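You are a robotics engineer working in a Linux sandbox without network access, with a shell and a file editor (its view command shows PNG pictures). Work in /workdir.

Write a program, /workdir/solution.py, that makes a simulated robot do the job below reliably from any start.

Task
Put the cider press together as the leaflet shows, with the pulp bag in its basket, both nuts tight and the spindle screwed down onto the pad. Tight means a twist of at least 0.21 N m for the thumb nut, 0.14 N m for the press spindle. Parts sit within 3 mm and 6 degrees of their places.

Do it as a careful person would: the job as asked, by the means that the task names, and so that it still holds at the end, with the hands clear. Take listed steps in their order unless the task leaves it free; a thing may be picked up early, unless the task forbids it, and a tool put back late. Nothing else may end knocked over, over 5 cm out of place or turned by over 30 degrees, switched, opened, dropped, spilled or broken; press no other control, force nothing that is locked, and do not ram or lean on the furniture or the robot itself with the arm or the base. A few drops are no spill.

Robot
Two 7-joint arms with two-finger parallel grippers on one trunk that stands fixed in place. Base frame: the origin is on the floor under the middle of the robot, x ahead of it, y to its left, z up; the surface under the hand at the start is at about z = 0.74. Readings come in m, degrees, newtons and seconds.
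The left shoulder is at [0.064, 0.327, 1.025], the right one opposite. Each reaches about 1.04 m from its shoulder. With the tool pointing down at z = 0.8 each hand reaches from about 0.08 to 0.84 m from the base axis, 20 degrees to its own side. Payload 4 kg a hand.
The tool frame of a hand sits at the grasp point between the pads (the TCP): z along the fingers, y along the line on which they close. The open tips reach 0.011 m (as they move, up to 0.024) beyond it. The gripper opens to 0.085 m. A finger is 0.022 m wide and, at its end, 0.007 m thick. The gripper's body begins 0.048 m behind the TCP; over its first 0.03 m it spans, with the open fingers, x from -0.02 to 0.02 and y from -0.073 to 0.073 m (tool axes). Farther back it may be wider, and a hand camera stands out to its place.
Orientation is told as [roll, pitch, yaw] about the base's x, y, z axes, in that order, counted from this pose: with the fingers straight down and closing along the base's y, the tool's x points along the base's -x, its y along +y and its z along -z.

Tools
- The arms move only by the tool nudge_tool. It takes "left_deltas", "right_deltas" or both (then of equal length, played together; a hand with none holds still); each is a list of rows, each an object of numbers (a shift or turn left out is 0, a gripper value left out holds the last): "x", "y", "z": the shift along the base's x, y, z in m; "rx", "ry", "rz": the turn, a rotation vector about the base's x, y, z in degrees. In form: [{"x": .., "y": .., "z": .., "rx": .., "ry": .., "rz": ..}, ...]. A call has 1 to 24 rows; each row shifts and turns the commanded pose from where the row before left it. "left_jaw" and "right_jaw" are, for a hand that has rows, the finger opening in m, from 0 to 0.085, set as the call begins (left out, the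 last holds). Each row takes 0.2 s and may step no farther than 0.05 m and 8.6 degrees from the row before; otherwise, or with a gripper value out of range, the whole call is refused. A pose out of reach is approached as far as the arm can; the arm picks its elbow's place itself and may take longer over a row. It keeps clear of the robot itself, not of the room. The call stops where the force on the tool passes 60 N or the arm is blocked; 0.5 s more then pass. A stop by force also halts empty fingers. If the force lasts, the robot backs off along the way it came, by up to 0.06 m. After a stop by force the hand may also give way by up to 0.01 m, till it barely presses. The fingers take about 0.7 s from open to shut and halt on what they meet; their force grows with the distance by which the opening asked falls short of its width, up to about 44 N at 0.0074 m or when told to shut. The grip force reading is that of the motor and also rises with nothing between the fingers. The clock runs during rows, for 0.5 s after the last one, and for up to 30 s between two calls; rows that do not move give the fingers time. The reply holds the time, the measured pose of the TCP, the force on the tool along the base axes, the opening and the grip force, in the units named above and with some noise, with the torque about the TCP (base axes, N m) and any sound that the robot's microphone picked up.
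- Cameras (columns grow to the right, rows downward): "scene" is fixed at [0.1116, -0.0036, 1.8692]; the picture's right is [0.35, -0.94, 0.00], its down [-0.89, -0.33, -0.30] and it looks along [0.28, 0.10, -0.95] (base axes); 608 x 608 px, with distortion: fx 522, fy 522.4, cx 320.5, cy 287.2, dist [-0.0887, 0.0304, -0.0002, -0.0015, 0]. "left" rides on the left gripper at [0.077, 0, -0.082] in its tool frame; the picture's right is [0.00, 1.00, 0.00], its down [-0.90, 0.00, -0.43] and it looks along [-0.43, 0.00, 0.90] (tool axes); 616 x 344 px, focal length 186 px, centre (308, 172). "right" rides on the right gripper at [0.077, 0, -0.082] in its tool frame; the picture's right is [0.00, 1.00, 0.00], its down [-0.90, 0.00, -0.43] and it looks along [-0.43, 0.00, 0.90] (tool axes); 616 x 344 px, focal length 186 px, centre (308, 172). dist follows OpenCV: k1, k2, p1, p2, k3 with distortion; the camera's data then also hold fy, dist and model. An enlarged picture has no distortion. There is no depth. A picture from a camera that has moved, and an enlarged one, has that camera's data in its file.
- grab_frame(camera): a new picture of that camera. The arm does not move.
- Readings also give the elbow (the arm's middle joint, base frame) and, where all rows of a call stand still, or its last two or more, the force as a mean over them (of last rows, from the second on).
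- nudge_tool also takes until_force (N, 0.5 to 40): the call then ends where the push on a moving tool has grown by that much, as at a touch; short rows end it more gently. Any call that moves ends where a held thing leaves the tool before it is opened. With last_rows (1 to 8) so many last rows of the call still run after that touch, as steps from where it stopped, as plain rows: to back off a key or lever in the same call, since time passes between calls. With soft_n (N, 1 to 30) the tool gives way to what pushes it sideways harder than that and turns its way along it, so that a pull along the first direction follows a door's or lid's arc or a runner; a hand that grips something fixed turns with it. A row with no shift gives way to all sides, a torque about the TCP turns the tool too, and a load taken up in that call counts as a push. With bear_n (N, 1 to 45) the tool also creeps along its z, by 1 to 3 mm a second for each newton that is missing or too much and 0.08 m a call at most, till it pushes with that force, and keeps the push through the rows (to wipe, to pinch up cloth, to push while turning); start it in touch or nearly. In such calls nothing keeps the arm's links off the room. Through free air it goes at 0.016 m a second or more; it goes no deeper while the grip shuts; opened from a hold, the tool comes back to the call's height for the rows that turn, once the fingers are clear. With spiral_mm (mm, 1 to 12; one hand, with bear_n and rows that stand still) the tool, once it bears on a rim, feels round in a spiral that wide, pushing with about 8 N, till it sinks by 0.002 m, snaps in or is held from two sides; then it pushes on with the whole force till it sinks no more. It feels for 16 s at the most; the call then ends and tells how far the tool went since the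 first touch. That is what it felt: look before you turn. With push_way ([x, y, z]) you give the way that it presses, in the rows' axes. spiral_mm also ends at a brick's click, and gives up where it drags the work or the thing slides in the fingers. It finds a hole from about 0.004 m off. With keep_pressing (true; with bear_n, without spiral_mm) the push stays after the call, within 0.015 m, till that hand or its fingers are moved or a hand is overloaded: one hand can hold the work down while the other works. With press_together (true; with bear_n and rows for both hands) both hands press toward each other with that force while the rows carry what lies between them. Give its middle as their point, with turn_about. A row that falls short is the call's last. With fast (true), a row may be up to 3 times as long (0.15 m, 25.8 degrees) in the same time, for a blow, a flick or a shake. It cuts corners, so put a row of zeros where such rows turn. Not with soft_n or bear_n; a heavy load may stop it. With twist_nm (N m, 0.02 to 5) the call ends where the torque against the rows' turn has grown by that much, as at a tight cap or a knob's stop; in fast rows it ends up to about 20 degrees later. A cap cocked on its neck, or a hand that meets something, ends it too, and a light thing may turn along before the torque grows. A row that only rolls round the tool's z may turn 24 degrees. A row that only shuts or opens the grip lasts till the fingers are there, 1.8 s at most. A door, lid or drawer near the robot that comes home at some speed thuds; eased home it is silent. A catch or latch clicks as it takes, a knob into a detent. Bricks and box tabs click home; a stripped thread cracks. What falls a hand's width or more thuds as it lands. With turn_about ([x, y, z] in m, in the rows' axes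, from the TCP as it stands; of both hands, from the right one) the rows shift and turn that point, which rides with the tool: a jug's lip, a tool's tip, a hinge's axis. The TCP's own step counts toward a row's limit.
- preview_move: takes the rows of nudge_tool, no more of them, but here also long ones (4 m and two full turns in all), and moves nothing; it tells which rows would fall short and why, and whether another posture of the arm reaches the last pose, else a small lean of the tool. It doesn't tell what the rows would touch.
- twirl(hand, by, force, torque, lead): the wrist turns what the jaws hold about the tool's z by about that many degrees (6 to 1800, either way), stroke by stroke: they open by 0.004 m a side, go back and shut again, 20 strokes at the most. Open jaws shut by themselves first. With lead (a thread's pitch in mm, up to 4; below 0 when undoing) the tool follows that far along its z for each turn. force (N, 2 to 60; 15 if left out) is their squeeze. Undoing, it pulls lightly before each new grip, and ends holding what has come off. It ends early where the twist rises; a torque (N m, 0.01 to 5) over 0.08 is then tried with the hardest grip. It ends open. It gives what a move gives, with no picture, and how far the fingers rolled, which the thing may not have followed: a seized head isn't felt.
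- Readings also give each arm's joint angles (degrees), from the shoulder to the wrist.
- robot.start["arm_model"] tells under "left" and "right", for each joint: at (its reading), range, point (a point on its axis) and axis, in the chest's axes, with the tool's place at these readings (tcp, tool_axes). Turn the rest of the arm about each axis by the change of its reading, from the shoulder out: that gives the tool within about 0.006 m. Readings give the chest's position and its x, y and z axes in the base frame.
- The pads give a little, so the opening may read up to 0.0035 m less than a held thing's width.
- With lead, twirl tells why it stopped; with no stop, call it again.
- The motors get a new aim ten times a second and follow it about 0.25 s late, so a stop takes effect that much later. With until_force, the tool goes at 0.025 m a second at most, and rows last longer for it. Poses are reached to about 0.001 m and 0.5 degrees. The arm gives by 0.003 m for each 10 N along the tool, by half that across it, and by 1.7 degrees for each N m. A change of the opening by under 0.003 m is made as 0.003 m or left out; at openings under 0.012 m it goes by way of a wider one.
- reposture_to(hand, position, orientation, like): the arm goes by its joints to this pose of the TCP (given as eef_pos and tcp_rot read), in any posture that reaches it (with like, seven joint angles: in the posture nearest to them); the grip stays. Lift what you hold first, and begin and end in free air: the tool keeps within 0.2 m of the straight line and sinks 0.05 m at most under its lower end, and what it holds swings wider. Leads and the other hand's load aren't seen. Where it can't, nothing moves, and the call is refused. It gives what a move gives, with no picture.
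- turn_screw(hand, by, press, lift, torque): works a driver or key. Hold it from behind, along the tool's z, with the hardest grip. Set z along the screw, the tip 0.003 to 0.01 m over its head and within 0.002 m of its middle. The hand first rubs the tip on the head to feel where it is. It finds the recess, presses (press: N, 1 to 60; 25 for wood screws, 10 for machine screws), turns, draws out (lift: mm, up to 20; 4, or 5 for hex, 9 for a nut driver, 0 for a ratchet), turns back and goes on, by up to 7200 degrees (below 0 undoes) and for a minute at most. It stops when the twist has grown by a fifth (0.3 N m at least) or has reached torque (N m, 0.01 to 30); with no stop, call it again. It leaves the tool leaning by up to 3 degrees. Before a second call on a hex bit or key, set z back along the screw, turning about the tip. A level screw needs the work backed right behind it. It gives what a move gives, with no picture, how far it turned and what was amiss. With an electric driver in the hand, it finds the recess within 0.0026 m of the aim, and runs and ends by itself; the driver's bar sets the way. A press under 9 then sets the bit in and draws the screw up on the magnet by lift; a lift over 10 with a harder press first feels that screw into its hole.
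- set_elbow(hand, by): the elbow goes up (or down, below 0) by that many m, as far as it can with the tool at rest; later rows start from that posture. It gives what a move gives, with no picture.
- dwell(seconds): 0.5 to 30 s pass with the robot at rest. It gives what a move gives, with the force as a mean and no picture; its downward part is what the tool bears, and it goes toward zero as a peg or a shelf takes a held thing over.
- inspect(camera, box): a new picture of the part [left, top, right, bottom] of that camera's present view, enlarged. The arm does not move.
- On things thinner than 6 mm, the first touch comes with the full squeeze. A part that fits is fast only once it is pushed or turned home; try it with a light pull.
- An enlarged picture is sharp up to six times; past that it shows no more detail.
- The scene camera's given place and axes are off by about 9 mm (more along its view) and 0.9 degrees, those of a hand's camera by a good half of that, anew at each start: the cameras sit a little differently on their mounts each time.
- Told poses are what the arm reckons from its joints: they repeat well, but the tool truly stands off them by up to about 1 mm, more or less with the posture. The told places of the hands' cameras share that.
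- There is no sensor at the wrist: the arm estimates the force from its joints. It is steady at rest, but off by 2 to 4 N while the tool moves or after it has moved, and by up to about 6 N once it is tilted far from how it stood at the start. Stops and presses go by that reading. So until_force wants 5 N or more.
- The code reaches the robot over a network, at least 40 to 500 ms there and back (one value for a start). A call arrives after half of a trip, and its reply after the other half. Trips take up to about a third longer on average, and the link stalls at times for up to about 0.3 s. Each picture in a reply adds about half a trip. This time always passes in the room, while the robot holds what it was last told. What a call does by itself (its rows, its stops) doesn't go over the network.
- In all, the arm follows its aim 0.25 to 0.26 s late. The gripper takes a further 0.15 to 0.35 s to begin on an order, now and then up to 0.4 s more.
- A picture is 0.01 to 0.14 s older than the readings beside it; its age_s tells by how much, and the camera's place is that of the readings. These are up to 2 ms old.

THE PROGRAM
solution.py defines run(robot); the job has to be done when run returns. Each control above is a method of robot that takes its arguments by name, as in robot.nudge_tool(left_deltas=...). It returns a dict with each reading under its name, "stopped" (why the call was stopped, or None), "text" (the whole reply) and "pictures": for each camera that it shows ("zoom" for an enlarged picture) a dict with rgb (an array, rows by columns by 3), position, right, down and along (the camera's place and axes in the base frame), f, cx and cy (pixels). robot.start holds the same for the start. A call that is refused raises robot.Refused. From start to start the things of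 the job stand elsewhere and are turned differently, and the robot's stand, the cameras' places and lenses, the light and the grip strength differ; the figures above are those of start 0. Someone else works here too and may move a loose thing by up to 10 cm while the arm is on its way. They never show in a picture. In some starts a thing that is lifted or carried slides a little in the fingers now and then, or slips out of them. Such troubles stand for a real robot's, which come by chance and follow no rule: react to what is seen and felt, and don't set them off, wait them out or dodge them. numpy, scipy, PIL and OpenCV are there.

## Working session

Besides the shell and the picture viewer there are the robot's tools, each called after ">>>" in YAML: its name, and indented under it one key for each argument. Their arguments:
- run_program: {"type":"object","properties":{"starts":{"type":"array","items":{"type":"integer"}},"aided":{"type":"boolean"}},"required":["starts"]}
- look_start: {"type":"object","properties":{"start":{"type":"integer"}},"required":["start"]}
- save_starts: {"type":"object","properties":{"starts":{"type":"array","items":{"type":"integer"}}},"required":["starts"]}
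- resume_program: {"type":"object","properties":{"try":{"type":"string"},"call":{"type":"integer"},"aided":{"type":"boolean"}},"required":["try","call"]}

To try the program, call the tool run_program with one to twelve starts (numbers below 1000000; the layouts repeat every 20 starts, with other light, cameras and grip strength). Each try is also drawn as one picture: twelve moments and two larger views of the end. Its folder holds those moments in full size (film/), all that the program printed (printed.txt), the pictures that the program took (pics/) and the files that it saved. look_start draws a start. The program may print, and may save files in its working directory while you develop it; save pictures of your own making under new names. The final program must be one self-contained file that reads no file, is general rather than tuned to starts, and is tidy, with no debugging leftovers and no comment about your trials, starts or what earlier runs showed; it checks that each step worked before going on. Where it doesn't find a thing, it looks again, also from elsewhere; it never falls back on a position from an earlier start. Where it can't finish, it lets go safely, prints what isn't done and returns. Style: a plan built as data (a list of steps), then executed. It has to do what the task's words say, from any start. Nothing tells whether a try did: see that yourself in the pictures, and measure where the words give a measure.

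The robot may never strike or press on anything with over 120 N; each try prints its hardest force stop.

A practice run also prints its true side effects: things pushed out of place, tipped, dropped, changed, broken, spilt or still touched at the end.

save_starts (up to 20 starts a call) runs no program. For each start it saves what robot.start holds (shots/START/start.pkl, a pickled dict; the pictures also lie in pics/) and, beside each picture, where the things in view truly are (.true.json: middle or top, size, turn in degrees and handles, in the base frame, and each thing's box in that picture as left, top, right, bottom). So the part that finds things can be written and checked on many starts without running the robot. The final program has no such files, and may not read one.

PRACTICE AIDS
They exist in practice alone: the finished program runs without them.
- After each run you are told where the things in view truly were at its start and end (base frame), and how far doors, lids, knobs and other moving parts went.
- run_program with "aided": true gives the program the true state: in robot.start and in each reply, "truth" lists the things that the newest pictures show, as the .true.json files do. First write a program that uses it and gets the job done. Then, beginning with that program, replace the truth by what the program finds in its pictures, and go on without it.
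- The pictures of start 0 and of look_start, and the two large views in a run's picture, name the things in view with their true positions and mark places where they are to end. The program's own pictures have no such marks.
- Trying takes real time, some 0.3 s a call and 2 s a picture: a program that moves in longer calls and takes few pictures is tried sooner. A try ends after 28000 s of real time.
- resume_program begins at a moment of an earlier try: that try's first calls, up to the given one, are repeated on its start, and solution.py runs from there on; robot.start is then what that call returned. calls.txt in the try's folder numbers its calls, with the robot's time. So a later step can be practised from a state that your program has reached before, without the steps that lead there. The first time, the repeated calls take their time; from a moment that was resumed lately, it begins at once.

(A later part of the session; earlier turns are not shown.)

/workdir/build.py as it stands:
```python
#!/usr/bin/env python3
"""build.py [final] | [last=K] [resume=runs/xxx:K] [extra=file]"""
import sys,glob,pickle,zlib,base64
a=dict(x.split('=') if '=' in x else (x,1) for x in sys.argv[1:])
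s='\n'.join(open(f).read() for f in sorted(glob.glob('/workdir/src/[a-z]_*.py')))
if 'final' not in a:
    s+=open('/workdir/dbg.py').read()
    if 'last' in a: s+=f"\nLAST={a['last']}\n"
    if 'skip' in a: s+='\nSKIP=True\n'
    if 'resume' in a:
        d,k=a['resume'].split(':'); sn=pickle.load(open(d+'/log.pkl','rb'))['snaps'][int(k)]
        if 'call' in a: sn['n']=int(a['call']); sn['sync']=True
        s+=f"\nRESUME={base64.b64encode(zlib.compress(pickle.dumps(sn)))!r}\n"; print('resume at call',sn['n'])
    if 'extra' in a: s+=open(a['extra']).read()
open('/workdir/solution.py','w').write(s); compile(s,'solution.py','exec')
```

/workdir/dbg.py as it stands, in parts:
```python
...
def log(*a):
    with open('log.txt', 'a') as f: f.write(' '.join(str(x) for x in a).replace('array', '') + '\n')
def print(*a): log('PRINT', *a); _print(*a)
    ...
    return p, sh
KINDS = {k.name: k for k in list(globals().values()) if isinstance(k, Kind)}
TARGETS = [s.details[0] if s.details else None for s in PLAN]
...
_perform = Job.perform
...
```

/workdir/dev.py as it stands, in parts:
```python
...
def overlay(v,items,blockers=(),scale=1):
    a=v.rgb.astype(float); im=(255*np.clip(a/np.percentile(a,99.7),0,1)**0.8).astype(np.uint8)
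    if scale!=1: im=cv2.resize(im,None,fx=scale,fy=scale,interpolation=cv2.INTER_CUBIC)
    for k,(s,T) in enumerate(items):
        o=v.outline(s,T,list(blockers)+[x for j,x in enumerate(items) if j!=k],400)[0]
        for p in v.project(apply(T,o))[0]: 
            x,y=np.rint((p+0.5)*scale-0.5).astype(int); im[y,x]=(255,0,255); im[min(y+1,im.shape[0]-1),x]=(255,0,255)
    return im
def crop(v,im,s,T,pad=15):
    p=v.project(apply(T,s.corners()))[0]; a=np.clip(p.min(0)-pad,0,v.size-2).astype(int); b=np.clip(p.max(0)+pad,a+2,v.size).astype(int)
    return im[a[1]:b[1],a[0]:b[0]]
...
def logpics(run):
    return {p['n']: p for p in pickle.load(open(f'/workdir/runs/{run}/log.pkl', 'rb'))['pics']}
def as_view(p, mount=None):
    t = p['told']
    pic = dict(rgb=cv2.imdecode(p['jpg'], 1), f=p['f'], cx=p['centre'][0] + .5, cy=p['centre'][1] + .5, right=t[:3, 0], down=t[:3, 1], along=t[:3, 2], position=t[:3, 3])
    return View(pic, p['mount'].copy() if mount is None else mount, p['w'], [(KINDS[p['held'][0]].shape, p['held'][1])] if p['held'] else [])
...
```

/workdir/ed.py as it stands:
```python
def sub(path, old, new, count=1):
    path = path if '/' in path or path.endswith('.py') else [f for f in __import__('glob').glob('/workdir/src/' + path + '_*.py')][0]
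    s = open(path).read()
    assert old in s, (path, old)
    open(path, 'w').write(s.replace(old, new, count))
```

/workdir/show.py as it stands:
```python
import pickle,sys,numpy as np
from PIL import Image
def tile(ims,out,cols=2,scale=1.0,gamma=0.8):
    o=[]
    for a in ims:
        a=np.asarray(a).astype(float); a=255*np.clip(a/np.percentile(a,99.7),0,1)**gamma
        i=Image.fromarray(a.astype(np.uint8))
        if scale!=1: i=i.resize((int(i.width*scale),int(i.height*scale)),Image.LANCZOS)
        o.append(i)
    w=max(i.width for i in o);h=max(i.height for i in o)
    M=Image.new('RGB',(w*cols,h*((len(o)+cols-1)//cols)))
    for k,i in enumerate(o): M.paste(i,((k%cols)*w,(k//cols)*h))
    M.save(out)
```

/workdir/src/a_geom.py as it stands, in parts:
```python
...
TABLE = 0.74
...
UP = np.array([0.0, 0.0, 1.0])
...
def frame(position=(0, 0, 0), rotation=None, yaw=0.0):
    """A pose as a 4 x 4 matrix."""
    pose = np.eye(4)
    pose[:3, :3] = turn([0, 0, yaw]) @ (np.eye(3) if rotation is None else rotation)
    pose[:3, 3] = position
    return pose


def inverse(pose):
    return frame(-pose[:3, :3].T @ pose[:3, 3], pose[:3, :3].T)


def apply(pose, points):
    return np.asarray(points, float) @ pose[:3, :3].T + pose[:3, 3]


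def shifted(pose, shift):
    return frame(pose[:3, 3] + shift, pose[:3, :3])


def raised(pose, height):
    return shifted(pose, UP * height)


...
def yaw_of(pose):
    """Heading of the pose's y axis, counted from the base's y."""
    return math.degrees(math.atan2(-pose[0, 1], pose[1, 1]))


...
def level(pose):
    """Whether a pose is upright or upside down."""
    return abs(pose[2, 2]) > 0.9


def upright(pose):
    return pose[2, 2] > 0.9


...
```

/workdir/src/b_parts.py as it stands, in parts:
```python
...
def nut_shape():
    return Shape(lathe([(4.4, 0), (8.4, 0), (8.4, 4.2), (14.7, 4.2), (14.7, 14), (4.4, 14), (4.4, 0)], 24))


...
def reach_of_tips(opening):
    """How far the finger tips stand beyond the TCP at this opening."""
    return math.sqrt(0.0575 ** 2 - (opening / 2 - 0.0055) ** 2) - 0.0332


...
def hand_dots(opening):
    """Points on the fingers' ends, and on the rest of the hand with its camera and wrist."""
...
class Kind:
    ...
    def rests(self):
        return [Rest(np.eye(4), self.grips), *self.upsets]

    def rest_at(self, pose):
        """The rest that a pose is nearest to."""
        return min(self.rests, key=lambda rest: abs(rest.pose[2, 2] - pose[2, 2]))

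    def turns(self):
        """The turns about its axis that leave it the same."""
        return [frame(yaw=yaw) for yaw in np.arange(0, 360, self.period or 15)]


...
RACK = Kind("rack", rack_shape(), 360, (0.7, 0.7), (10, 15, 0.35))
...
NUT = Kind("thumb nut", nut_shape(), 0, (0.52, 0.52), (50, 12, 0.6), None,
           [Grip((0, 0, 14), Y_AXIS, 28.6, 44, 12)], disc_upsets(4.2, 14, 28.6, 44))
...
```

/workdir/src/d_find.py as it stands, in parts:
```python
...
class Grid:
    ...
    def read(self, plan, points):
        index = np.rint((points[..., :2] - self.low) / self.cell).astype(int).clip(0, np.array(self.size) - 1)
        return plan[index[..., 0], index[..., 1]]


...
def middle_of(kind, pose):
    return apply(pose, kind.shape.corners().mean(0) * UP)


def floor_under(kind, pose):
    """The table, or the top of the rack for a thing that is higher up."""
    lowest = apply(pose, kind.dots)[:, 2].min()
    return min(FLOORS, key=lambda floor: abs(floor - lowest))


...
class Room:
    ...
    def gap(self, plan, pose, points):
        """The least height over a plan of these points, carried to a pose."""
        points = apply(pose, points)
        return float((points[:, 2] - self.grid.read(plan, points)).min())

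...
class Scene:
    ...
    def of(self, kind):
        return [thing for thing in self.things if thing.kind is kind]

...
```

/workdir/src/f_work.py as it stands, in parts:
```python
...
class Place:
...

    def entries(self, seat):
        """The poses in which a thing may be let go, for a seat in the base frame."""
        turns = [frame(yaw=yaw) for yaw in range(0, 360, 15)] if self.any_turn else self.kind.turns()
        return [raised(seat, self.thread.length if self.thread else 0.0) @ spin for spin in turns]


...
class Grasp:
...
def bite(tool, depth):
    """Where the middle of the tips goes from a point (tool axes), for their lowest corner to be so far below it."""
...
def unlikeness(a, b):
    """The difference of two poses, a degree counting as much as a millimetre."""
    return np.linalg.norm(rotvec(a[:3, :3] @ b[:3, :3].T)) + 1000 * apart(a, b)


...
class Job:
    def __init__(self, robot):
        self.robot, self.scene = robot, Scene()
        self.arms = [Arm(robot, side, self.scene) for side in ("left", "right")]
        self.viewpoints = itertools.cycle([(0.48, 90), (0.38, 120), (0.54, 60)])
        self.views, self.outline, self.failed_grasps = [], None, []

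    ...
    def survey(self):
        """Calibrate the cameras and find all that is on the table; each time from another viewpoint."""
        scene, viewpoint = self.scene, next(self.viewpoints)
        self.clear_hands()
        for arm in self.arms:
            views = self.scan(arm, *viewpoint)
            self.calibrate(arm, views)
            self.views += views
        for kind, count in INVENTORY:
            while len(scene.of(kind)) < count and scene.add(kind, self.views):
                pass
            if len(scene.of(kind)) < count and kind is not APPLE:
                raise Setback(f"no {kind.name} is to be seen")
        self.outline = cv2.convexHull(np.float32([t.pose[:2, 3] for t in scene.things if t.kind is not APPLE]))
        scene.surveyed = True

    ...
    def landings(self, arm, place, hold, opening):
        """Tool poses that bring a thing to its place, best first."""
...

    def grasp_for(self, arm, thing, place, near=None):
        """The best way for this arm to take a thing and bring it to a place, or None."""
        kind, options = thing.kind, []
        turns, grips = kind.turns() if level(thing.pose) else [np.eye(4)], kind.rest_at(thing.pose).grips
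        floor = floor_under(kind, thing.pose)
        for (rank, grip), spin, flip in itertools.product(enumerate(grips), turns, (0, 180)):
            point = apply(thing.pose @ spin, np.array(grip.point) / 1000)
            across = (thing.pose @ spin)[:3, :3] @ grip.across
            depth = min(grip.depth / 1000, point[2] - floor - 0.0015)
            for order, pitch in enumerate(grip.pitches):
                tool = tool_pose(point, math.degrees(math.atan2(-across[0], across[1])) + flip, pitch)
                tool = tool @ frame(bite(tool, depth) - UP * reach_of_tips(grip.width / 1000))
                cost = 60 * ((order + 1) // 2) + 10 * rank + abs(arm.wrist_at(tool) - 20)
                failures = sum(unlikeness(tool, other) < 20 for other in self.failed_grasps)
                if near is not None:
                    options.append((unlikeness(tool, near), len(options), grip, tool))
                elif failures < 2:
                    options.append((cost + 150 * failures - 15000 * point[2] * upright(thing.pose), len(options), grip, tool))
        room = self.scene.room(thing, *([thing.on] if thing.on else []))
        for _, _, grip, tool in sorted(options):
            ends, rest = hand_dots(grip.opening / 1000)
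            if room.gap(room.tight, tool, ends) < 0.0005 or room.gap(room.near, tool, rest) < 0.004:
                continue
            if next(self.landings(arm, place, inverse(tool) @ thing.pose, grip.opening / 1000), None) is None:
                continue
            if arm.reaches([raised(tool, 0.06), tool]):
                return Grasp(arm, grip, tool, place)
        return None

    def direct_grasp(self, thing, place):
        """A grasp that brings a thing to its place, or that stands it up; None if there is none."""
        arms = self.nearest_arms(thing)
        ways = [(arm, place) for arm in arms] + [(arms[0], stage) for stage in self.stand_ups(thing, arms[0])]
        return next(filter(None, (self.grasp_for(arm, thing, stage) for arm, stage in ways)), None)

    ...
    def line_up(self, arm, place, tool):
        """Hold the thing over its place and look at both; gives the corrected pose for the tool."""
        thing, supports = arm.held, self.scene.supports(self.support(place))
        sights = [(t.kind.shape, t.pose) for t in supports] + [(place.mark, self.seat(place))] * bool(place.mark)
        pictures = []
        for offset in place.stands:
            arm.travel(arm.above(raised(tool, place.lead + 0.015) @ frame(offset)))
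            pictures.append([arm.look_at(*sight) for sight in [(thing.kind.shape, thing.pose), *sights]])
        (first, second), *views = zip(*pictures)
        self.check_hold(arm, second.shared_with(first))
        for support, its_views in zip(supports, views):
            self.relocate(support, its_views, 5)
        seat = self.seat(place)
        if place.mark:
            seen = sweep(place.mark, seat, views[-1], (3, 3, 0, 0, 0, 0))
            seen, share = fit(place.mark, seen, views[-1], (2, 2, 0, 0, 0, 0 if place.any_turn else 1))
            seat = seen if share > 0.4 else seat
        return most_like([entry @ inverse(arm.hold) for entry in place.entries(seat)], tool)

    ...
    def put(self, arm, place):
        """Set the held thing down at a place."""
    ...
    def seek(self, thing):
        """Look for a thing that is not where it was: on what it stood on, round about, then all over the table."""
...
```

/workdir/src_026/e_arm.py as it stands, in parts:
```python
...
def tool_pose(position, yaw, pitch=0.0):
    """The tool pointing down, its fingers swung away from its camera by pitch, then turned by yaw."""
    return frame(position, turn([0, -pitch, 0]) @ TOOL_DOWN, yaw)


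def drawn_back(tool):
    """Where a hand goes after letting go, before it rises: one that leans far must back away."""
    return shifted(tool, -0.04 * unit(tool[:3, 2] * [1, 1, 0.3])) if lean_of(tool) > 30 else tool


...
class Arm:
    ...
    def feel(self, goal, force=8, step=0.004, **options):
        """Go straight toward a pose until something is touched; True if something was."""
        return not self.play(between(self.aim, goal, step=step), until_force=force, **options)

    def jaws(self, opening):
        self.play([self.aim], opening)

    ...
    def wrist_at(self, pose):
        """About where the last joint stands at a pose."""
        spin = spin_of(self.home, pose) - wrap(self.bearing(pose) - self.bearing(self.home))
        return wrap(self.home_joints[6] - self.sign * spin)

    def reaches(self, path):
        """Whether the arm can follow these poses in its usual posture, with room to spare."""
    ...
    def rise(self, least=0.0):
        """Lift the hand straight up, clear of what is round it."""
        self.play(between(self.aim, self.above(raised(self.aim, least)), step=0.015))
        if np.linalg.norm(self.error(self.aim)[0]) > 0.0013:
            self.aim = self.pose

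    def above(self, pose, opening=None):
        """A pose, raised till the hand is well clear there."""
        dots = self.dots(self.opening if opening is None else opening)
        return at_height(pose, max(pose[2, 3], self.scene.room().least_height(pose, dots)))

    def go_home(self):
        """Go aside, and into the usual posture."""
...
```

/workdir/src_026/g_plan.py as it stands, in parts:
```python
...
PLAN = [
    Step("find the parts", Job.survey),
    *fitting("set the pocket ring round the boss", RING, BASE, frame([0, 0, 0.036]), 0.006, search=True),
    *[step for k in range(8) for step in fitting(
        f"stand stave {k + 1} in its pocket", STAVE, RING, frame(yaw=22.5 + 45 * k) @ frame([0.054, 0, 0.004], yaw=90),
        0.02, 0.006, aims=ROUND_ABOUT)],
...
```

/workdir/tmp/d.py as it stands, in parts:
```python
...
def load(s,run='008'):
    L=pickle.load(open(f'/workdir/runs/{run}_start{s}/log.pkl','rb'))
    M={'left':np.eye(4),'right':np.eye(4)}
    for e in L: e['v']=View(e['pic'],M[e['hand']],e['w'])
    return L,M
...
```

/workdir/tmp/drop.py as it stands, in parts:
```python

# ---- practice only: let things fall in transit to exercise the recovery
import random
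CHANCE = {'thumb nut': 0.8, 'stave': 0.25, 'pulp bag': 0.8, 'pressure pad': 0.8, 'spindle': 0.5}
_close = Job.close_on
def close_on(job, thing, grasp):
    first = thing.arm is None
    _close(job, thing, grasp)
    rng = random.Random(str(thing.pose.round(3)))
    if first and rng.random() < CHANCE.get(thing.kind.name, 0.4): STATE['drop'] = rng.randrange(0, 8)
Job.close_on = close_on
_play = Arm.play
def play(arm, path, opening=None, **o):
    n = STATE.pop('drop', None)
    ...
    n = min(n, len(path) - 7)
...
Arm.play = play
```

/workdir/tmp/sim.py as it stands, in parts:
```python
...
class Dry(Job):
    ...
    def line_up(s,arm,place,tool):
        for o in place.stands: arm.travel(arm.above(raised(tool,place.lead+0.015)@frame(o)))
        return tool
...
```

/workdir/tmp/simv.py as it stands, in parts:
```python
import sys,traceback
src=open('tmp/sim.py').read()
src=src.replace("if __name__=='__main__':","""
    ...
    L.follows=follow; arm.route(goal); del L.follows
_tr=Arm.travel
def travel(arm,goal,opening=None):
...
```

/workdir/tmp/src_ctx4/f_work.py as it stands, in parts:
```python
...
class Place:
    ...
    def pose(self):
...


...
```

```bash
cd /workdir && cat > tmp/e3.py <<'E'
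from ed import sub
sub('f','''            path = [raised(tool, place.lead + 0.03), *turns, drawn_back(turns[-1]), raised(drawn_back(turns[-1]), 0.05)]
''','''            stands = [raised(tool, place.lead + 0.03) @ frame(offset) for offset in place.stands]
            path = [*stands, *turns, drawn_back(turns[-1]), raised(drawn_back(turns[-1]), 0.05)]
''')
sub('f','''            self.put(grasp.arm, grasp.place)
''','''            self.put(grasp.arm, grasp.place)
            grasp.arm.go_home()
''')
E
./py tmp/e3.py; sed -i 's/^_tr=Arm.travel/_ch=Job.choose\ndef choose(job,t,p):\n    t0=time.time(); print0("T",t.kind.name,t.pose[:3,3].round(3),t.pose[2,2].round(1),end=" ") if t.kind in (NUT,PAD) else 0\n    g=_ch(job,t,p)\n    if t.kind in (NUT,PAD): print0(g.arm.side,round(yaw_of(g.tool)),round(lean_of(g.tool)),job.seat(g.place)[:3,3].round(3),job.seat(g.place)[2,2].round(1),round(time.time()-t0))\n    return g\nJob.choose=choose\n&/' tmp/simv.py;  (OMP_NUM_THREADS=1 ./py tmp/simv.py 34 35 | cut -c1-200 | head -20) & (OMP_NUM_THREADS=1 timeout 60 ./py -u tmp/simv.py 57 58 | cut -c1-200 | head -8 > tmp/s2.txt); wait; cat tmp/s2.txt
```

```text
T pressure pad [ 0.429 -0.264  0.762] 0.0 right 128 38 [0.28 0.05 0.74] 1.0 0
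ODD ['fetch', 'put', 'line_up'] right [0.265 0.046 0.791] 150 52 q [-17.  50.  -9.  93. -19.  68. -30.] -> [  91.   56.    1.   96.   46.   69. -154.]
ODD ['fetch', 'put', 'line_up'] right [0.267 0.057 0.777] 150 52 q [  91.   56.    1.   96.   46.   69. -154.] -> [  91.   59.    1.   93.   46.   69. -153.]
T pressure pad [0.28 0.05 0.74] 1.0 left 105 0 [ 0.458 -0.08   0.872] 1.0 0
T thumb nut [ 0.256 -0.129  0.754] 0.0 right -75 38 [0.28 0.05 0.74] 1.0 0
T thumb nut [0.28 0.05 0.74] 1.0 left 105 0 [0.457 0.038 0.912] 1.0 0
T thumb nut [ 0.494 -0.429  0.754] -1.0 right -166 38 [ 0.464 -0.424  0.754] 0.0 2
T thumb nut [ 0.464 -0.424  0.754] 0.0 right 123 0 [ 0.46  -0.423  0.754] 0.0 0
T thumb nut [ 0.46  -0.423  0.754] 0.0 right -67 58 [ 0.46 -0.43  0.74] 1.0 0
ODD ['take', 'close_on', 'close_on'] right [ 0.467 -0.449  0.802] -67 58 q [ -4.  23.   9. 110.  -5.  47. -46.] -> [-60.  89. -74.  63.  28. 100. 113.]
T thumb nut [ 0.46 -0.43  0.74] 1.0 right -165 0 [ 0.459 -0.199  0.912] 1.0 0
34 L 14 ok 12s  pad:r38T  nut:r38T  nut:r38T  nut:r0T  nut:r58T ndle:l45R 
T pressure pad [ 0.513 -0.444  0.74 ] 1.0 right -167 0 [0.561 0.025 0.872] 1.0 0
T thumb nut [ 0.557 -0.291  0.74 ] 1.0 T thumb nut [ 0.557 -0.291  0.74 ] 1.0 
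```

```bash
cd /workdir && cat > tmp/e4.py <<'E'
from ed import sub
sub('f','''    def landings(self, arm, place, hold, opening):
        """Tool poses that bring a thing to its place, best first."""
        room = self.scene.room()
''','''    def landings(self, arm, thing, place, hold, opening):
        """Tool poses that bring a thing to its place, best first."""
        room = self.scene.room(thing)
''')
sub('f','self.landings(arm, place, arm.hold,','self.landings(arm, arm.held, place, arm.hold,')
sub('f','self.landings(arm, place, inverse(tool)','self.landings(arm, thing, place, inverse(tool)')
E
./py tmp/e4.py; ./py - <<'E'
from dev import *
L=pickle.load(open('tmp/lay.pkl','rb'))
for k in sorted(L):
    B=[t[1] for t in L[k]['things'] if t[0]=='press base'][0]
    P=apply(B,[[.1183,0,0],[-.1183,0,0]])
    r=[min(np.hypot(p[0]-.064,p[1]-s*.327) for s in (1,-1)) for p in P]
    print(k,B[:2,3].round(2),round(yaw_of(B)),P[:,:2].round(2).ravel(),np.round(r,2))
E
tmp/simall 0 20;  cat tmp/s1.txt tmp/s2.txt | cut -c1-150
```

```text
0 [0.42 0.1 ] -90 [ 0.42 -0.02  0.43  0.22] [0.47 0.38]
1 [0.41 0.1 ] -90 [ 0.41 -0.02  0.41  0.21] [0.46 0.37]
2 [ 0.47 -0.01] -9 [ 0.59 -0.03  0.35  0.01] [0.6  0.43]
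3 [0.39 0.1 ] -172 [0.27 0.08 0.51 0.11] [0.32 0.49]
4 [ 0.4  -0.05] 179 [ 0.28 -0.04  0.52 -0.05] [0.36 0.53]
5 [ 0.43 -0.01] 177 [ 0.31 -0.    0.54 -0.01] [0.41 0.57]
6 [ 0.5  -0.04] -94 [ 0.49 -0.16  0.51  0.08] [0.46 0.51]
7 [ 0.47 -0.  ] 19 [ 0.58  0.04  0.36 -0.04] [0.59 0.41]
8 [0.48 0.08] 15 [0.59 0.11 0.36 0.05] [0.57 0.41]
9 [0.37 0.06] -96 [ 0.36 -0.06  0.38  0.17] [0.39 0.35]
10 [0.43 0.04] 161 [0.32 0.08 0.54 0.  ] [0.35 0.58]
11 [ 0.43 -0.06] 174 [ 0.31 -0.05  0.55 -0.07] [0.37 0.55]
12 [ 0.51 -0.  ] -94 [ 0.5  -0.12  0.51  0.12] [0.48 0.5 ]
13 [0.39 0.11] 10 [0.51 0.13 0.27 0.09] [0.48 0.32]
14 [ 0.42 -0.05] -91 [ 0.42 -0.17  0.42  0.06] [0.39 0.44]
15 [0.46 0.1 ] -90 [ 0.46 -0.02  0.46  0.22] [0.5  0.41]
16 [ 0.44 -0.  ] -92 [ 0.44 -0.12  0.44  0.12] [0.43 0.43]
17 [ 0.56 -0.01] -96 [ 0.55 -0.13  0.58  0.11] [0.53 0.56]
18 [0.42 0.1 ] -90 [ 0.42 -0.02  0.42  0.22] [0.47 0.38]
19 [ 0.41 -0.02] -7 [ 0.53 -0.04  0.29 -0.01] [0.55 0.39]
20
0 L 0 ok 61s  pad:l8  nut:r8T 
15 L 15 ok 16s late:r16  nut:r0T 
17 L 17 ok 23s  nut:r0T ndle:l0T ndle:l38R 
18 L 18 ok 65s ring:l8  nut:r0T 
0 L 0 ok 61s  pad:l8  nut:r8T 
1 L 1 ok 6s ring:l16 late:r8 
2 L 2 ok 6s ndle:l0T ndle:l45R 
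3 L 3 ok 5s  
4 L 4 ok 7s ndle:l0T ndle:l38R 
5 L 5 ok 7s ring:l8  nut:r8 ndle:l0T ndle:l38R 
6 L 6 ok 5s  
7 L 7 ok 5s ndle:l0T ndle:l38R 
8 L 8 ok 6s ndle:l0T ndle:l45R 
9 L 9 ok 6s ndle:l45R 
10 L 10 ok 8s  nut:r8 ndle:l0T ndle:l45R 
11 L 11 ok 7s ndle:l0T ndle:l38R 
12 L 12 ok 6s ndle:l0T ndle:l45R 
13 L 13 ok 7s  nut:r8 ndle:l0T ndle:l38R 
14 L 14 ok 6s  bag:l8 ndle:l0T ndle:l38R 
15 L 15 ok 16s late:r16  nut:r0T 
16 L 16 ok 7s  nut:r8 ndle:l8T ndle:l38R 
17 L 17 ok 23s  nut:r0T ndle:l0T ndle:l38R 
18 L 18 ok 65s ring:l8  nut:r0T 
19 L 19 ok 5s  
```

```bash
cd /workdir && python3 - <<'E'
from ed import sub
sub('f','''            stands = [raised(tool, place.lead + 0.03) @ frame(offset) for offset in place.stands]
            path = [*stands, *turns,''','''            path = [*place.viewpoints(tool), *turns,''')
sub('f','''    def entries(self, seat):''','''    def viewpoints(self, tool):
        """The poses from which the hand looks at the place before it goes down to a tool pose."""
        return [raised(tool, self.lead + 0.015) @ frame(offset) for offset in self.stands]

    def entries(self, seat):''')
sub('f','''        for offset in place.stands:
            arm.travel(arm.above(raised(tool, place.lead + 0.015) @ frame(offset)))
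''','''        for viewpoint in place.viewpoints(tool):
            arm.travel(arm.above(viewpoint))
''')
s=open('src/f_work.py').read()
a=s.index('    def grasp_for('); b=s.index('    def direct_grasp(')
s=s[:a]+'''    def approaches(self, arm, thing, near):
        """Grips and tool poses for taking a thing, best first, each with a key that its turned likes share."""
        kind, options = thing.kind, []
        turns, grips = kind.turns() if level(thing.pose) else [np.eye(4)], kind.rest_at(thing.pose).grips
        floor = floor_under(kind, thing.pose)
        for (rank, grip), spin, flip in itertools.product(enumerate(grips), turns, (0, 180)):
            point = apply(thing.pose @ spin, np.array(grip.point) / 1000)
            across = (thing.pose @ spin)[:3, :3] @ grip.across
            depth = min(grip.depth / 1000, point[2] - floor - 0.0015)
            for order, pitch in enumerate(grip.pitches):
                tool = tool_pose(point, math.degrees(math.atan2(-across[0], across[1])) + flip, pitch)
                tool = tool @ frame(bite(tool, depth) - UP * reach_of_tips(grip.width / 1000))
                failures = sum(unlikeness(tool, other) < 20 for other in self.failed_grasps)
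                cost = 60 * ((order + 1) // 2) + 10 * rank + abs(arm.wrist_at(tool) - 20) + 150 * failures
                cost -= 15000 * point[2] * upright(thing.pose)
                if near is not None or failures < 2:
                    options.append((cost if near is None else unlikeness(tool, near), grip, tool, (rank, flip, pitch)))
        return [option[1:] for option in sorted(options, key=lambda option: option[0])]

    def grasp_for(self, arm, thing, place, near=None):
        """The best way for this arm to take a thing and bring it to a place, or None; if given, near a tool pose."""
        room, lands = self.scene.room(thing, thing.on), {}
        for grip, tool, key in self.approaches(arm, thing, near):
            opening = grip.opening / 1000
            ends, rest = hand_dots(opening)
            if not lands.get(key, True) or room.gap(room.tight, tool, ends) < 0.0005 or room.gap(room.near, tool, rest) < 0.004:
                continue
            if key not in lands:
                lands[key] = next(self.landings(arm, thing, place, inverse(tool) @ thing.pose, opening), None) is not None
            if lands[key] and arm.reaches([raised(tool, 0.06), tool]):
                return Grasp(arm, grip, tool, place)
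        return None

'''+s[b:]
s=s.replace('self.viewpoints = itertools','self.scans = itertools').replace('next(self.viewpoints)','next(self.scans)')
open('src/f_work.py','w').write(s)
sub('tmp/sim.py','for o in place.stands: arm.travel(arm.above(raised(tool,place.lead+0.015)@frame(o)))','for o in place.viewpoints(tool): arm.travel(arm.above(o))')
E
tmp/simall 0 20;  cat tmp/s1.txt tmp/s2.txt | grep -E 'nut:[lr][0-9]*T' | cut -c1-150; tmp/simall 20 90
```

```text
20
0 L 0 ok 7s  pad:l8  nut:r8T 
15 L 15 ok 6s late:r16  nut:r0T 
17 L 17 ok 8s  nut:r0T ndle:l0T ndle:l38R 
67
20 L 0 ok 10s ring:l8  nut:r16T  nut:l52T  nut:r0T  nut:r52T ndle:l45R 
27 L 7 ok 9s  pad:r52T  pad:r0T  pad:r0T  pad:r0T  pad:r0T  pad:r52T  nut:r0T  nut:r52T set the pressure pad on the plate: the pressure pad cannot be taken the right way
32 L 12 ok 5s  nut:r38T [15] 5x short right [-46.  25. -21. 115. 132. -64. -48.]
37 L 17 FAIL 3 Setback('the left arm finds no way') 4s tave:l8 stand stave 2 in its pocket: the left arm finds no way
38 L 18 ok 10s ring:l8  pad:r38T  nut:r0T  nut:l0T  nut:r52T ndle:l45R 
40 L 0 ok 11s ring:l8  pad:l8  nut:r52T  nut:r52T  nut:r0T  nut:l52T  nut:r0T  nut:r52T 
41 L 1 ok 8s ring:l8 late:r16  nut:r0T  nut:r52T ndle:l0T ndle:r45R ndle:r38R start the spindle on its thread: the right arm was held up|[19] 4x short right [  6.  49.  -2. 128. -64.  45. 175.]
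42 L 2 ok 6s  nut:r8  nut:r52T  nut:r52T [17] 1x short right [175. -52. 148. 112.  69.  68.  15.]
45 L 5 ok 7s  pad:r52T  nut:r52T  nut:r52T  nut:r52T start the first thumb nut on its thread: the right arm finds no way
46 L 6 ok 7s  bag:l8  nut:r52T  nut:r52T ndle:l0T ndle:l38R [17] 7x short right [-62.  33. -30. 116. 132. -52. -48.]
57 L 17 FAIL 15 Setback('there is no way to take the thumb nut') 11s  start the first thumb nut on its thread: there is no way to take the thumb nut
61 L 1 ok 8s ring:l16 late:r8  nut:r58T  nut:r52T  nut:l38T ndle:l45R [15] 8x short right [-33.  37. -29. 116. 133. -51. -45.]
63 L 3 ok 10s ring:l8  nut:r38T  nut:r52T  nut:r0T ndle:l45R [19] 8x short left [ -5.  67. -24.  33.  33. 120.  17.]
77 L 17 FAIL 15 Setback('there is no way to take the thumb nut') 12s  pad:r0T  pad:r45T start the first thumb nut on its thread: there is no way to take the thumb nut
88 L 8 ok 13s  pad:r52T  pad:r58T  nut:l58T  nut:l0T  nut:l52T  nut:r52T  nut:r52T ndle:l8T ndle:l38R 
```

```bash
cd /workdir && OMP_NUM_THREADS=1 ./py tmp/simv.py 27 28 | cut -c1-200 | head -12; grep -h 'CHOOSE thumb' runs/026_start20/log.txt runs/025_start15/log.txt runs/025_start17/log.txt
```

```text
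T pressure pad [ 0.476 -0.296  0.756] -1.0 right -114 52 [ 0.428 -0.31   0.762] 0.0 1
ODD ['take', 'close_on', 'close_on'] right [ 0.472 -0.306  0.788] -114 52 q [  7.  24.  -0. 109.   0.  46. -52.] -> [-33.  51.  -1. 121. 105. -53. -10.]
T pressure pad [ 0.428 -0.31   0.762] 0.0 right -125 0 [ 0.42  -0.302  0.762] 0.0 0
T pressure pad [ 0.42  -0.302  0.762] 0.0 right 145 0 [ 0.42  -0.302  0.762] 0.0 0
T pressure pad [ 0.42  -0.302  0.762] 0.0 right 145 0 [ 0.42  -0.302  0.762] 0.0 0
T pressure pad [ 0.42  -0.302  0.762] 0.0 right 145 0 [ 0.42  -0.302  0.762] 0.0 0
T pressure pad [ 0.42  -0.302  0.762] 0.0 right -74 52 [ 0.42 -0.31  0.74] 1.0 0
ODD ['take', 'close_on', 'close_on'] right [ 0.424 -0.328  0.816] -74 52 q [  5.  17.  -1. 118.   1.  45. -52.] -> [-65.  86. -79.  96.  33.  73.  91.]
T pressure pad [ 0.42 -0.31  0.74] 1.0 right -150 0 [ 0.449 -0.039  0.872] 1.0 0
T thumb nut [ 0.551 -0.23   0.754] 0.0 right 143 0 [ 0.48  -0.303  0.754] 0.0 0
T thumb nut [ 0.48  -0.303  0.754] 0.0 right -90 52 [ 0.48 -0.31  0.74] 1.0 0
ODD ['take', 'close_on', 'close_on'] right [ 0.48  -0.329  0.803] -90 52 q [ 10.  24.   7. 109.  -4.  48. -47.] -> [-68.  89. -81.  97.  39.  62.  79.]
CHOOSE thumb nut right (0, 0, 14) yaw -135 lean 8 ('stage', ([ 0.48, -0.27,  0.74]), 0) 2.8s
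CHOOSE thumb nut right (0, 0, 14) yaw -150 lean 0 final 0.1s
CHOOSE thumb nut left (0, 0, 14) yaw 150 lean 0 final 0.1s
CHOOSE thumb nut right (0, 0, 14) yaw -150 lean 0 ('stage', ([ 0.32, -0.09,  0.74]), 0) 4.7s
CHOOSE thumb nut left (0, 0, 14) yaw 90 lean 0 final 2.2s
CHOOSE thumb nut right (0, 0, 14) yaw -135 lean 0 final 0.0s
CHOOSE thumb nut right (0, 0, 14) yaw -150 lean 0 ('stage', ([ 0.42, -0.19,  0.74]), 0) 8.6s
CHOOSE thumb nut left (0, 0, 14) yaw 105 lean 0 final 2.1s
CHOOSE thumb nut right (0, 0, 14) yaw -75 lean 0 final 0.0s
```

```bash
cd /workdir && python3 - <<'E'
from ed import sub
sub('d','''def refine(kind, pose, views, blockers, span=8):''','''def heading_of(pose):
    """The yaw of a thing that lies on its side."""
    return math.degrees(math.atan2(pose[0, 2], -pose[1, 2]))


def lying(kind, pose):
    """The pose in which a thing lies flat on its side, with the place and heading of a given pose."""
    rest = frame(UP * floor_under(kind, pose), yaw=heading_of(pose)) @ kind.rest_at(pose).pose
    return shifted(rest, (middle_of(kind, pose) - middle_of(kind, rest)) * [1, 1, 0])


def refine(kind, pose, views, blockers, span=8):''')
sub('d','''    heading, widths = math.degrees(math.atan2(pose[0, 2], -pose[1, 2])), (4, 3, 3, 2, 2, 1.5, 1.2, 1.2)
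    rest = frame(UP * floor_under(kind, pose), yaw=heading) @ kind.rest_at(pose).pose
    rest = shifted(rest, (middle_of(kind, pose) - middle_of(kind, rest)) * [1, 1, 0])
    axes = frame(middle_of(kind, rest), yaw=heading)
''','''    rest, widths = lying(kind, pose), (4, 3, 3, 2, 2, 1.5, 1.2, 1.2)
    axes = frame(middle_of(kind, rest), yaw=heading_of(pose))
''')
sub('f','''        thing.held, thing.on = False, on
        arm.jaws''','''        thing.held, thing.on = False, on
        if not level(thing.pose):
            thing.pose = lying(thing.kind, thing.pose)
        arm.jaws''')
E
tmp/simall 20 70; cat > tmp/x1.py <<'E'

_fp = Job.fit_part
def _mark(job):
    for t in job.scene.of(NUT):
        if t.place is None:
            t.arm = job.arms[1]; t.pose = frame([0.59, 0.007, 0.80]); job.arms[1].jaws(0.044); job.arms[1].rise(); job.seek(t)
def extra(job):
    _mark(job); _perform(job, PLAN[17])
E
./build.py last=17 resume=runs/026_start23:17 call=493 extra=tmp/x1.py
```

```text
48
32 L 12 ok 5s  nut:r38T [15] 5x short right [-46.  25. -21. 115. 132. -64. -48.]
37 L 17 FAIL 3 Setback('the left arm finds no way') 4s tave:l8 stand stave 2 in its pocket: the left arm finds no way
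38 L 18 ok 10s ring:l8  pad:r38T  nut:r0T  nut:l0T  nut:r52T ndle:l45R 
40 L 0 ok 11s ring:l8  pad:l8  nut:r52T  nut:r52T  nut:r0T  nut:l52T  nut:r0T  nut:r52T [17] 2x short right [-27.  19. -19. 106. 132. -73. -60.]
41 L 1 ok 8s ring:l8 late:r16  nut:r0T  nut:r52T ndle:l0T ndle:r45R ndle:r38R start the spindle on its thread: the right arm was held up|[19] 4x short right [  6.  49.  -2. 128. -64.  45. 175.]
42 L 2 ok 6s  nut:r8  nut:r52T  nut:r52T [17] 1x short right [175. -52. 148. 112.  69.  68.  15.]
45 L 5 ok 8s  pad:r52T  nut:r52T  nut:r52T  nut:r52T start the first thumb nut on its thread: the right arm finds no way
46 L 6 ok 8s  bag:l8  nut:r52T  nut:r52T ndle:l0T ndle:l38R [17] 7x short right [-62.  33. -30. 116. 132. -52. -48.]
57 L 17 FAIL 15 Setback('there is no way to take the thumb nut') 11s  start the first thumb nut on its thread: there is no way to take the thumb nut
61 L 1 ok 8s ring:l16 late:r8  nut:r58T  nut:r52T  nut:l38T ndle:l45R [15] 8x short right [-33.  37. -29. 116. 133. -51. -45.]
63 L 3 ok 9s ring:l8  nut:r38T  nut:r52T  nut:r0T ndle:l45R [19] 8x short left [ -5.  67. -24.  33.  33. 120.  17.]
resume at call 493
```

```bash
cd /workdir && tail -12 solution.py | cut -c1-160 && grep -n 'def lying\|def heading_of\|def approaches\|def viewpoints' src/*.py && ls -d runs/026_start23* && sed -n '490,495p' runs/026_start23/calls.txt | cut -c1-140
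```

```text
LAST=17

RESUME=b'eJzlWXtcE8cWDu83Pq6vSrV4Rcq1vq2iFRkUdcX4QkprWy1NwkICIQnJRkShYtGiZa+PuoqvWlutFK+ilotCi27EqtWrVgV5q7yuioC8rdqqd3ZnN5EEMPi7f/T36yo6OeebmW++OefMZEmw3trqIWC

_fp = Job.fit_part
def _mark(job):
    for t in job.scene.of(NUT):
        if t.place is None:
            t.arm = job.arms[1]; t.pose = frame([0.59, 0.007, 0.80]); job.arms[1].jaws(0.044); job.arms[1].rise(); job.seek(t)
def extra(job):
    _mark(job); _perform(job, PLAN[17])
src/d_find.py:124:def heading_of(pose):
src/d_find.py:129:def lying(kind, pose):
src/f_work.py:28:    def viewpoints(self, tool):
src/f_work.py:215:    def approaches(self, arm, thing, near):
runs/026_start23
490 907.4 s nudge_tool
491 908.6 s nudge_tool
492 909.7 s nudge_tool
493 911.5 s nudge_tool
494 912.9 s nudge_tool
495 913.9 s nudge_tool
```

>>> resume_program:
  try: "026_start23"
  call: 493
  aided: true

```text
start 23: the program ran to its end; ended at 1073 s after 98 calls; force stops 0; side effects: none; picture: runs/027_start23/film.png
truly, at the start (base frame, m): press base middle [0.389, 0.109, 0.831], turned -171.0 degrees; pocket ring middle [0.295, 0.325, 0.752], turned -100.0 degrees; stave middle [0.474, 0.563, 0.792], turned -98.0 degrees; stave middle [0.465, 0.498, 0.792], turned -98.0 degrees; stave middle [0.456, 0.432, 0.792], turned -98.0 degrees; stave middle [0.447, 0.367, 0.792], turned -98.0 degrees; stave middle [0.519, 0.557, 0.792], turned -98.0 degrees; stave middle [0.509, 0.492, 0.792], turned -98.0 degrees; stave middle [0.5, 0.426, 0.792], turned -98.0 degrees; stave middle [0.491, 0.361, 0.792], turned -98.0 degrees; top hoop middle [0.338, -0.134, 0.75], turned -169.0 degrees; pulp bag middle [0.334, 0.503, 0.784], turned 76.0 degrees; pressing plate middle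 [0.405, -0.36, 0.755], turned 90.0 degrees; pressure pad middle [0.491, -0.1, 0.748], turned -90.0 degrees; cross beam middle [0.571, -0.188, 0.748], turned 82.0 degrees; thumb nut middle [0.624, 0.016, 0.747], turned 57.0 degrees
truly, at the end (base frame, m): press base middle [0.389, 0.109, 0.831], turned -171.0 degrees; pocket ring middle [0.391, 0.097, 0.788], turned -127.0 degrees; stave middle [0.438, 0.125, 0.826], turned -60.0 degrees; stave middle [0.405, 0.15, 0.826], turned 166.0 degrees; stave middle [0.364, 0.144, 0.826], turned 31.0 degrees; stave middle [0.339, 0.111, 0.826], turned -104.0 degrees; stave middle [0.345, 0.07, 0.826], turned -60.0 degrees; stave middle [0.378, 0.045, 0.826], turned 166.0 degrees; stave middle [0.419, 0.051, 0.826], turned -150.0 degrees; stave middle [0.444, 0.084, 0.826], turned -105.0 degrees; top hoop middle [0.392, 0.098, 0.864], turned -172.0 degrees; pulp bag middle [0.391, 0.097, 0.826], turned 3.0 degrees; pressing plate middle [0.391, 0.098, 0.863], turned 159.0 degrees; pressure pad middle [0.39, 0.097, 0.88], turned -67.0 degrees; cross beam middle [0.392, 0.097, 0.904], turned 8.0 degrees; thumb nut middle [0.274, 0.08, 0.926], turned -31.0 degrees
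The press is put together.
```

```bash
cd /workdir && ./L 027_start23 230 | sed 's/ t=[0-9.]*//; s/nudge_ //; s/deltas=//; s/stopped in row [0-9]* ([a-z]* hand): //; s/until_force/uf/' | head -120
```

```text
   refine thumb nut [0.  0.8 0.  0.  0.  0. ] 0.76
   refine thumb nut [3.6 0.  5.8 0.  8.5 0. ] 0.54
   refine thumb nut [0.2 1.3 0.  0.  0.  0. ] 0.68
SEEK thumb nut [0.59  0.008 0.74 ] 0 0 true-est [-0.   0.2  0. ] yaw 0.0 tilt 180 c [0.59, 0.008, 0.747]
CHOOSE thumb nut left (0, 0, 14) yaw 120 lean 0 final 0.1s
   refine thumb nut [0.1 0.1 0.  0.  0.  0. ] 0.49
   refine thumb nut [0.1 0.1 0.  0.  0.  0. ] 0.49
   refine thumb nut [  2.7   0.   -5.5   0.  -10.   -0. ] 0.41
   refine thumb nut [0.1 0.5 0.  0.  0.  0. ] 0.67
LOCATE thumb nut [ -0.1   0.5  14.    0.  180.    0. ] true-est [ 0.1 -0.2  0. ] yaw 0.0 tilt 180 c [0.59, 0.008, 0.747] 0.8s
CHOOSE thumb nut left (0, 0, 9.1) yaw 75 lean 38 ('stage', ([ 0.3339, -0.1265,  0.7543]), 90) 0.6s
   refine thumb nut [ 0.1 -0.2  0.   0.   0.   0. ] 0.68
   refine thumb nut [ 0.  -0.6  0.   0.   0.   0. ] 0.49
   refine thumb nut [-0.   0.  -6.7  0.  -9.8 -0. ] 0.4
   refine thumb nut [ 0.1 -0.2  0.   0.   0.   0. ] 0.68
LOCATE thumb nut [ 0.1 -0.2  0.   0.   0.   0. ] true-est [ 0.2 -0.   0. ] yaw 0.0 tilt 180 c [0.59, 0.008, 0.747] 0.8s
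HOLD 0.5s [ 0.  -0.1 -0.8  0.   0.   0. ] true-est [ 0.5 -0.3  0.1] yaw -0.3 tilt 90 c [0.34, -0.129, 0.769] PRIOR true-est [0.  0.  0.6] yaw -0.3
LINEUP [-0.   0.1  0.8  0.   0.  -0. ] 0.7s
#525 l 5r[0.0,0.0,-11.0,0.0,0.0,0.0] uf=10 p=[322.8 -120.6 763. ] e=[0. -0. 8.3][-0.4 -0.5 0.2] F=[-2 0 -2] Tz=0.41 w=28.8 q7=-5 STOP=felt
LOWER True [ 0.  -0.3  2.7]
#530 repost l p=[419.7 450.1 1080.2] e=[130.7 551.3 0.2][47.4 27.2 -55.9] F=[0 -2 -2] Tz=0.16 w=43.9 q7=104
CHOOSE thumb nut right (0, 0, 9.1) yaw 150 lean 38 ('stage', ([ 0.42, -0.13,  0.74]), 0) 0.1s
   refine thumb nut [ 5.2  0.  -0.4  0.  -0.1 -0. ] 0.76
   refine thumb nut [-7.7  3.9  0.   0.   0.   0. ] 0.33
   refine thumb nut [  3.4   0.   -0.5   0.  -20.1  -0. ] 0.76
   refine thumb nut [-0.5  0.1  0.   0.   0.   0. ] 0.4
LOCATE thumb nut [ 5.2  0.  -0.4  0.  -0.1 -0. ] true-est [-0.3 -1.3 -1.3] yaw 0.2 tilt 90 c [0.342, -0.127, 0.753] 0.9s
HOLD 0.3s [-0.3  0.   1.5  0.  -0.  -0. ] true-est [ 0.1 -0.5  0.5] yaw 0.4 tilt 0 c [0.419, -0.13, 0.761] PRIOR true-est [ 0.3  0.4 -0.6] yaw 0.4
LINEUP [ 0.3 -0.  -1.5 -0.   0.  -0. ] 0.4s
#552 r 5r[0.0,0.0,-11.0,0.0,0.0,0.0] uf=10 p=[414.9 -147.6 763.5] e=[-0.9 -0.6 6.5][0.1 -0.5 0.3] F=[-2 0 1] Tz=-0.24 w=26.9 q7=13 STOP=felt
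LOWER True [-0.7 -0.9  0.5]
#557 repost r p=[420.6 -449.9 1080.1] e=[15.8 -264.7 0.1][-51.9 6.8 14.4] F=[0 1 2] Tz=-0.08 w=43.9 q7=104
CHOOSE thumb nut right (0, 0, 14) yaw -120 lean 0 final 0.1s
   refine thumb nut [0.3 0.3 0.  0.  0.  0. ] 0.54
   refine thumb nut [-0.4 -0.4  0.   0.   0.   0. ] 0.56
   refine thumb nut [-0.6  0.   6.6  0.  -4.7 -0. ] 0.39
   refine thumb nut [ 0.3 -1.   0.   0.   0.   0. ] 0.47
LOCATE thumb nut [   0.3    0.5   -0.6    0.5    0.2 -165.1] true-est [-0.  -0.8  0. ] yaw 0.0 tilt 0 c [0.419, -0.132, 0.747] 0.9s
HOLD 0.2s [-0.2 -0.1  0.1  0.  -0.  -0. ] true-est [-0.6 -0.3  0. ] yaw -0.1 tilt 0 c [0.287, 0.083, 0.944] PRIOR true-est [-0.4 -0.3 -0.1] yaw -0.1
   refine press base [-1.6 -0.2 -0.   0.   0.   1.3] 0.63
   refine cross beam [-1.1 -0.3  0.   0.   0.  -1.2] 0.78
   fit mark [0.1 0.1 0.  0.  0.  0. ] 0.57
LINEUP [ 0.4 -0.4 -0.1 -0.  -0.  -0.1] 0.9s
#584 r 6r[0.0,0.0,-14.0,0.0,0.0,0.0] uf=10 p=[274.6 80.7 945.6] e=[-0.9 0.5 5.8][0.4 -0.2 0.1] F=[0 1 2] Tz=-0.06 w=28.3 q7=108 STOP=felt
LOWER True [0.2 0.2 0. ]
#585 r 12r[0.0,-0.2,0.0,-0.0,0.0,-90.0] bear_n=5 p=[274.7 79.9 945.4] e=[0.1 -0.6 -0.2][0.1 0.3 -0.4] F=[-2 -2 5] Tz=0.03 w=28.3 q7=32
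#586 r 12r[-0.2,-0.0,0.0,0.0,0.0,-90.0] bear_n=5 p=[274. 80.2 944.9] e=[-0.4 -0.3 -0.5][0.1 -0.1 -0.3] F=[-2 -2 6] Tz=0.15 w=28.3 q7=-46
#587 r 12r[-0.0,0.2,0.0,0.0,-0.0,-90.0] bear_n=5 p=[274.1 80.7 944.6] e=[-0.3 0. -0.3][-0.1 -0. -0.4] F=[-4 -2 4] Tz=-0.01 w=28.3 q7=-126
#589 r 10r[0.0,0.0,9.0,0.0,0.0,0.0] uf=7 p=[274.1 80.6 944.6] e=[-0.3 -0.1 -11. ][-0.1 -0. -0.2] F=[-3 -1 0] Tz=-0.01 w=28.3 q7=-126 STOP=felt
THREAD True [-0.6 -0.3  6.5]
PRINT The press is put together.
```

```bash
cd /workdir && cat > tmp/c11.py <<'E'
from dev import *
import re
run='027_start23'; Q=logpics(run); ims=[]; ns=[]; sets=[]
for l in open(f'runs/{run}/log.txt'):
    m=re.match(r'#(\d+) inspec',l)
    if m: ns.append(int(m[1]))
    if l.startswith('LOCATE thumb'): sets.append(ns[-2:])
print(sets)
for ns in (sets[0],sets[2],sets[3]):
    nxt=Q[min(k for k in Q if k>ns[1])]
    t=[t for t in Q[ns[0]]['truth'] if t['name']=='thumb nut'][0]
    V=[as_view(Q[n]) for n in ns]; c=np.array(t['centre'])
    rest=NUT.rests[round(t['tilt']/90)]
    P=min([T for nm,T,h in Q[ns[0]]['things'] if nm=='thumb nut'],key=lambda T:np.linalg.norm(T[:3,3]-c))
    if t['tilt']!=90: P=frame([*c[:2],TABLE])@rest.pose
    P,sh=refine(NUT,P,V,()); print(sh)
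    for v in V:
        ims+= [cv2.resize(crop(v,overlay(v,it,scale=1),NUT.shape,P,12),(250,250),interpolation=cv2.INTER_CUBIC) for it in ([],[(NUT.shape,P)])]
tile(ims,'tmp/o.png',4,1,1)
E
./py tmp/c11.py
```

```text
[[501, 503], [505, 507], [532, 534], [559, 561]]
0.6684018585363085
0.7615622896333134
0.561651191521502
```

View /workdir/tmp/o.png

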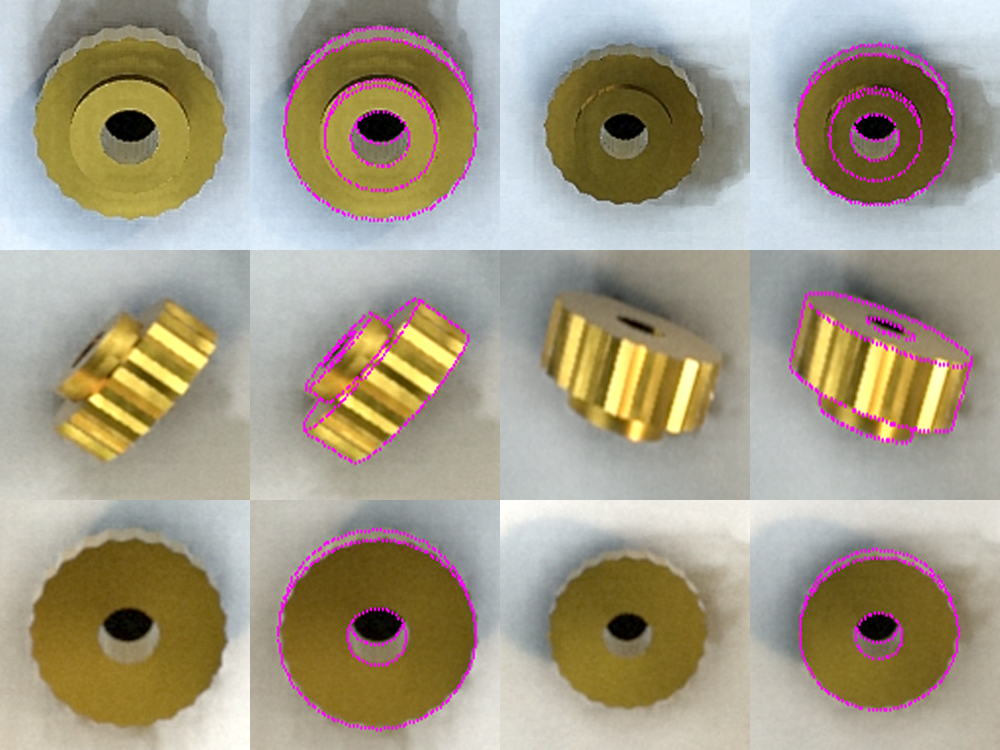

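```bash
cd /workdir && python3 - <<'E'
from ed import sub
sub('b','(8.4, 0), (8.4, 4.2)','(8.6, 0), (8.6, 4.2)')
sub('dbg.py','''KINDS = {k.name''','''_guesses = guesses
def guesses(kind, rest, floor, *a):
    for g in _guesses(kind, rest, floor, *a):
        if STATE.get('verbose') and kind is not RACK and (rest is not kind.rests[0] or floor > TABLE or kind.upsets): log('   guess', kind.name, kind.rests.index(rest), round(g[0], 2), g[1][:3, 3].round(3))
        yield g
KINDS = {k.name''')
E
./build.py skip extra=tmp/drop.py && echo built
```

```text
built
```

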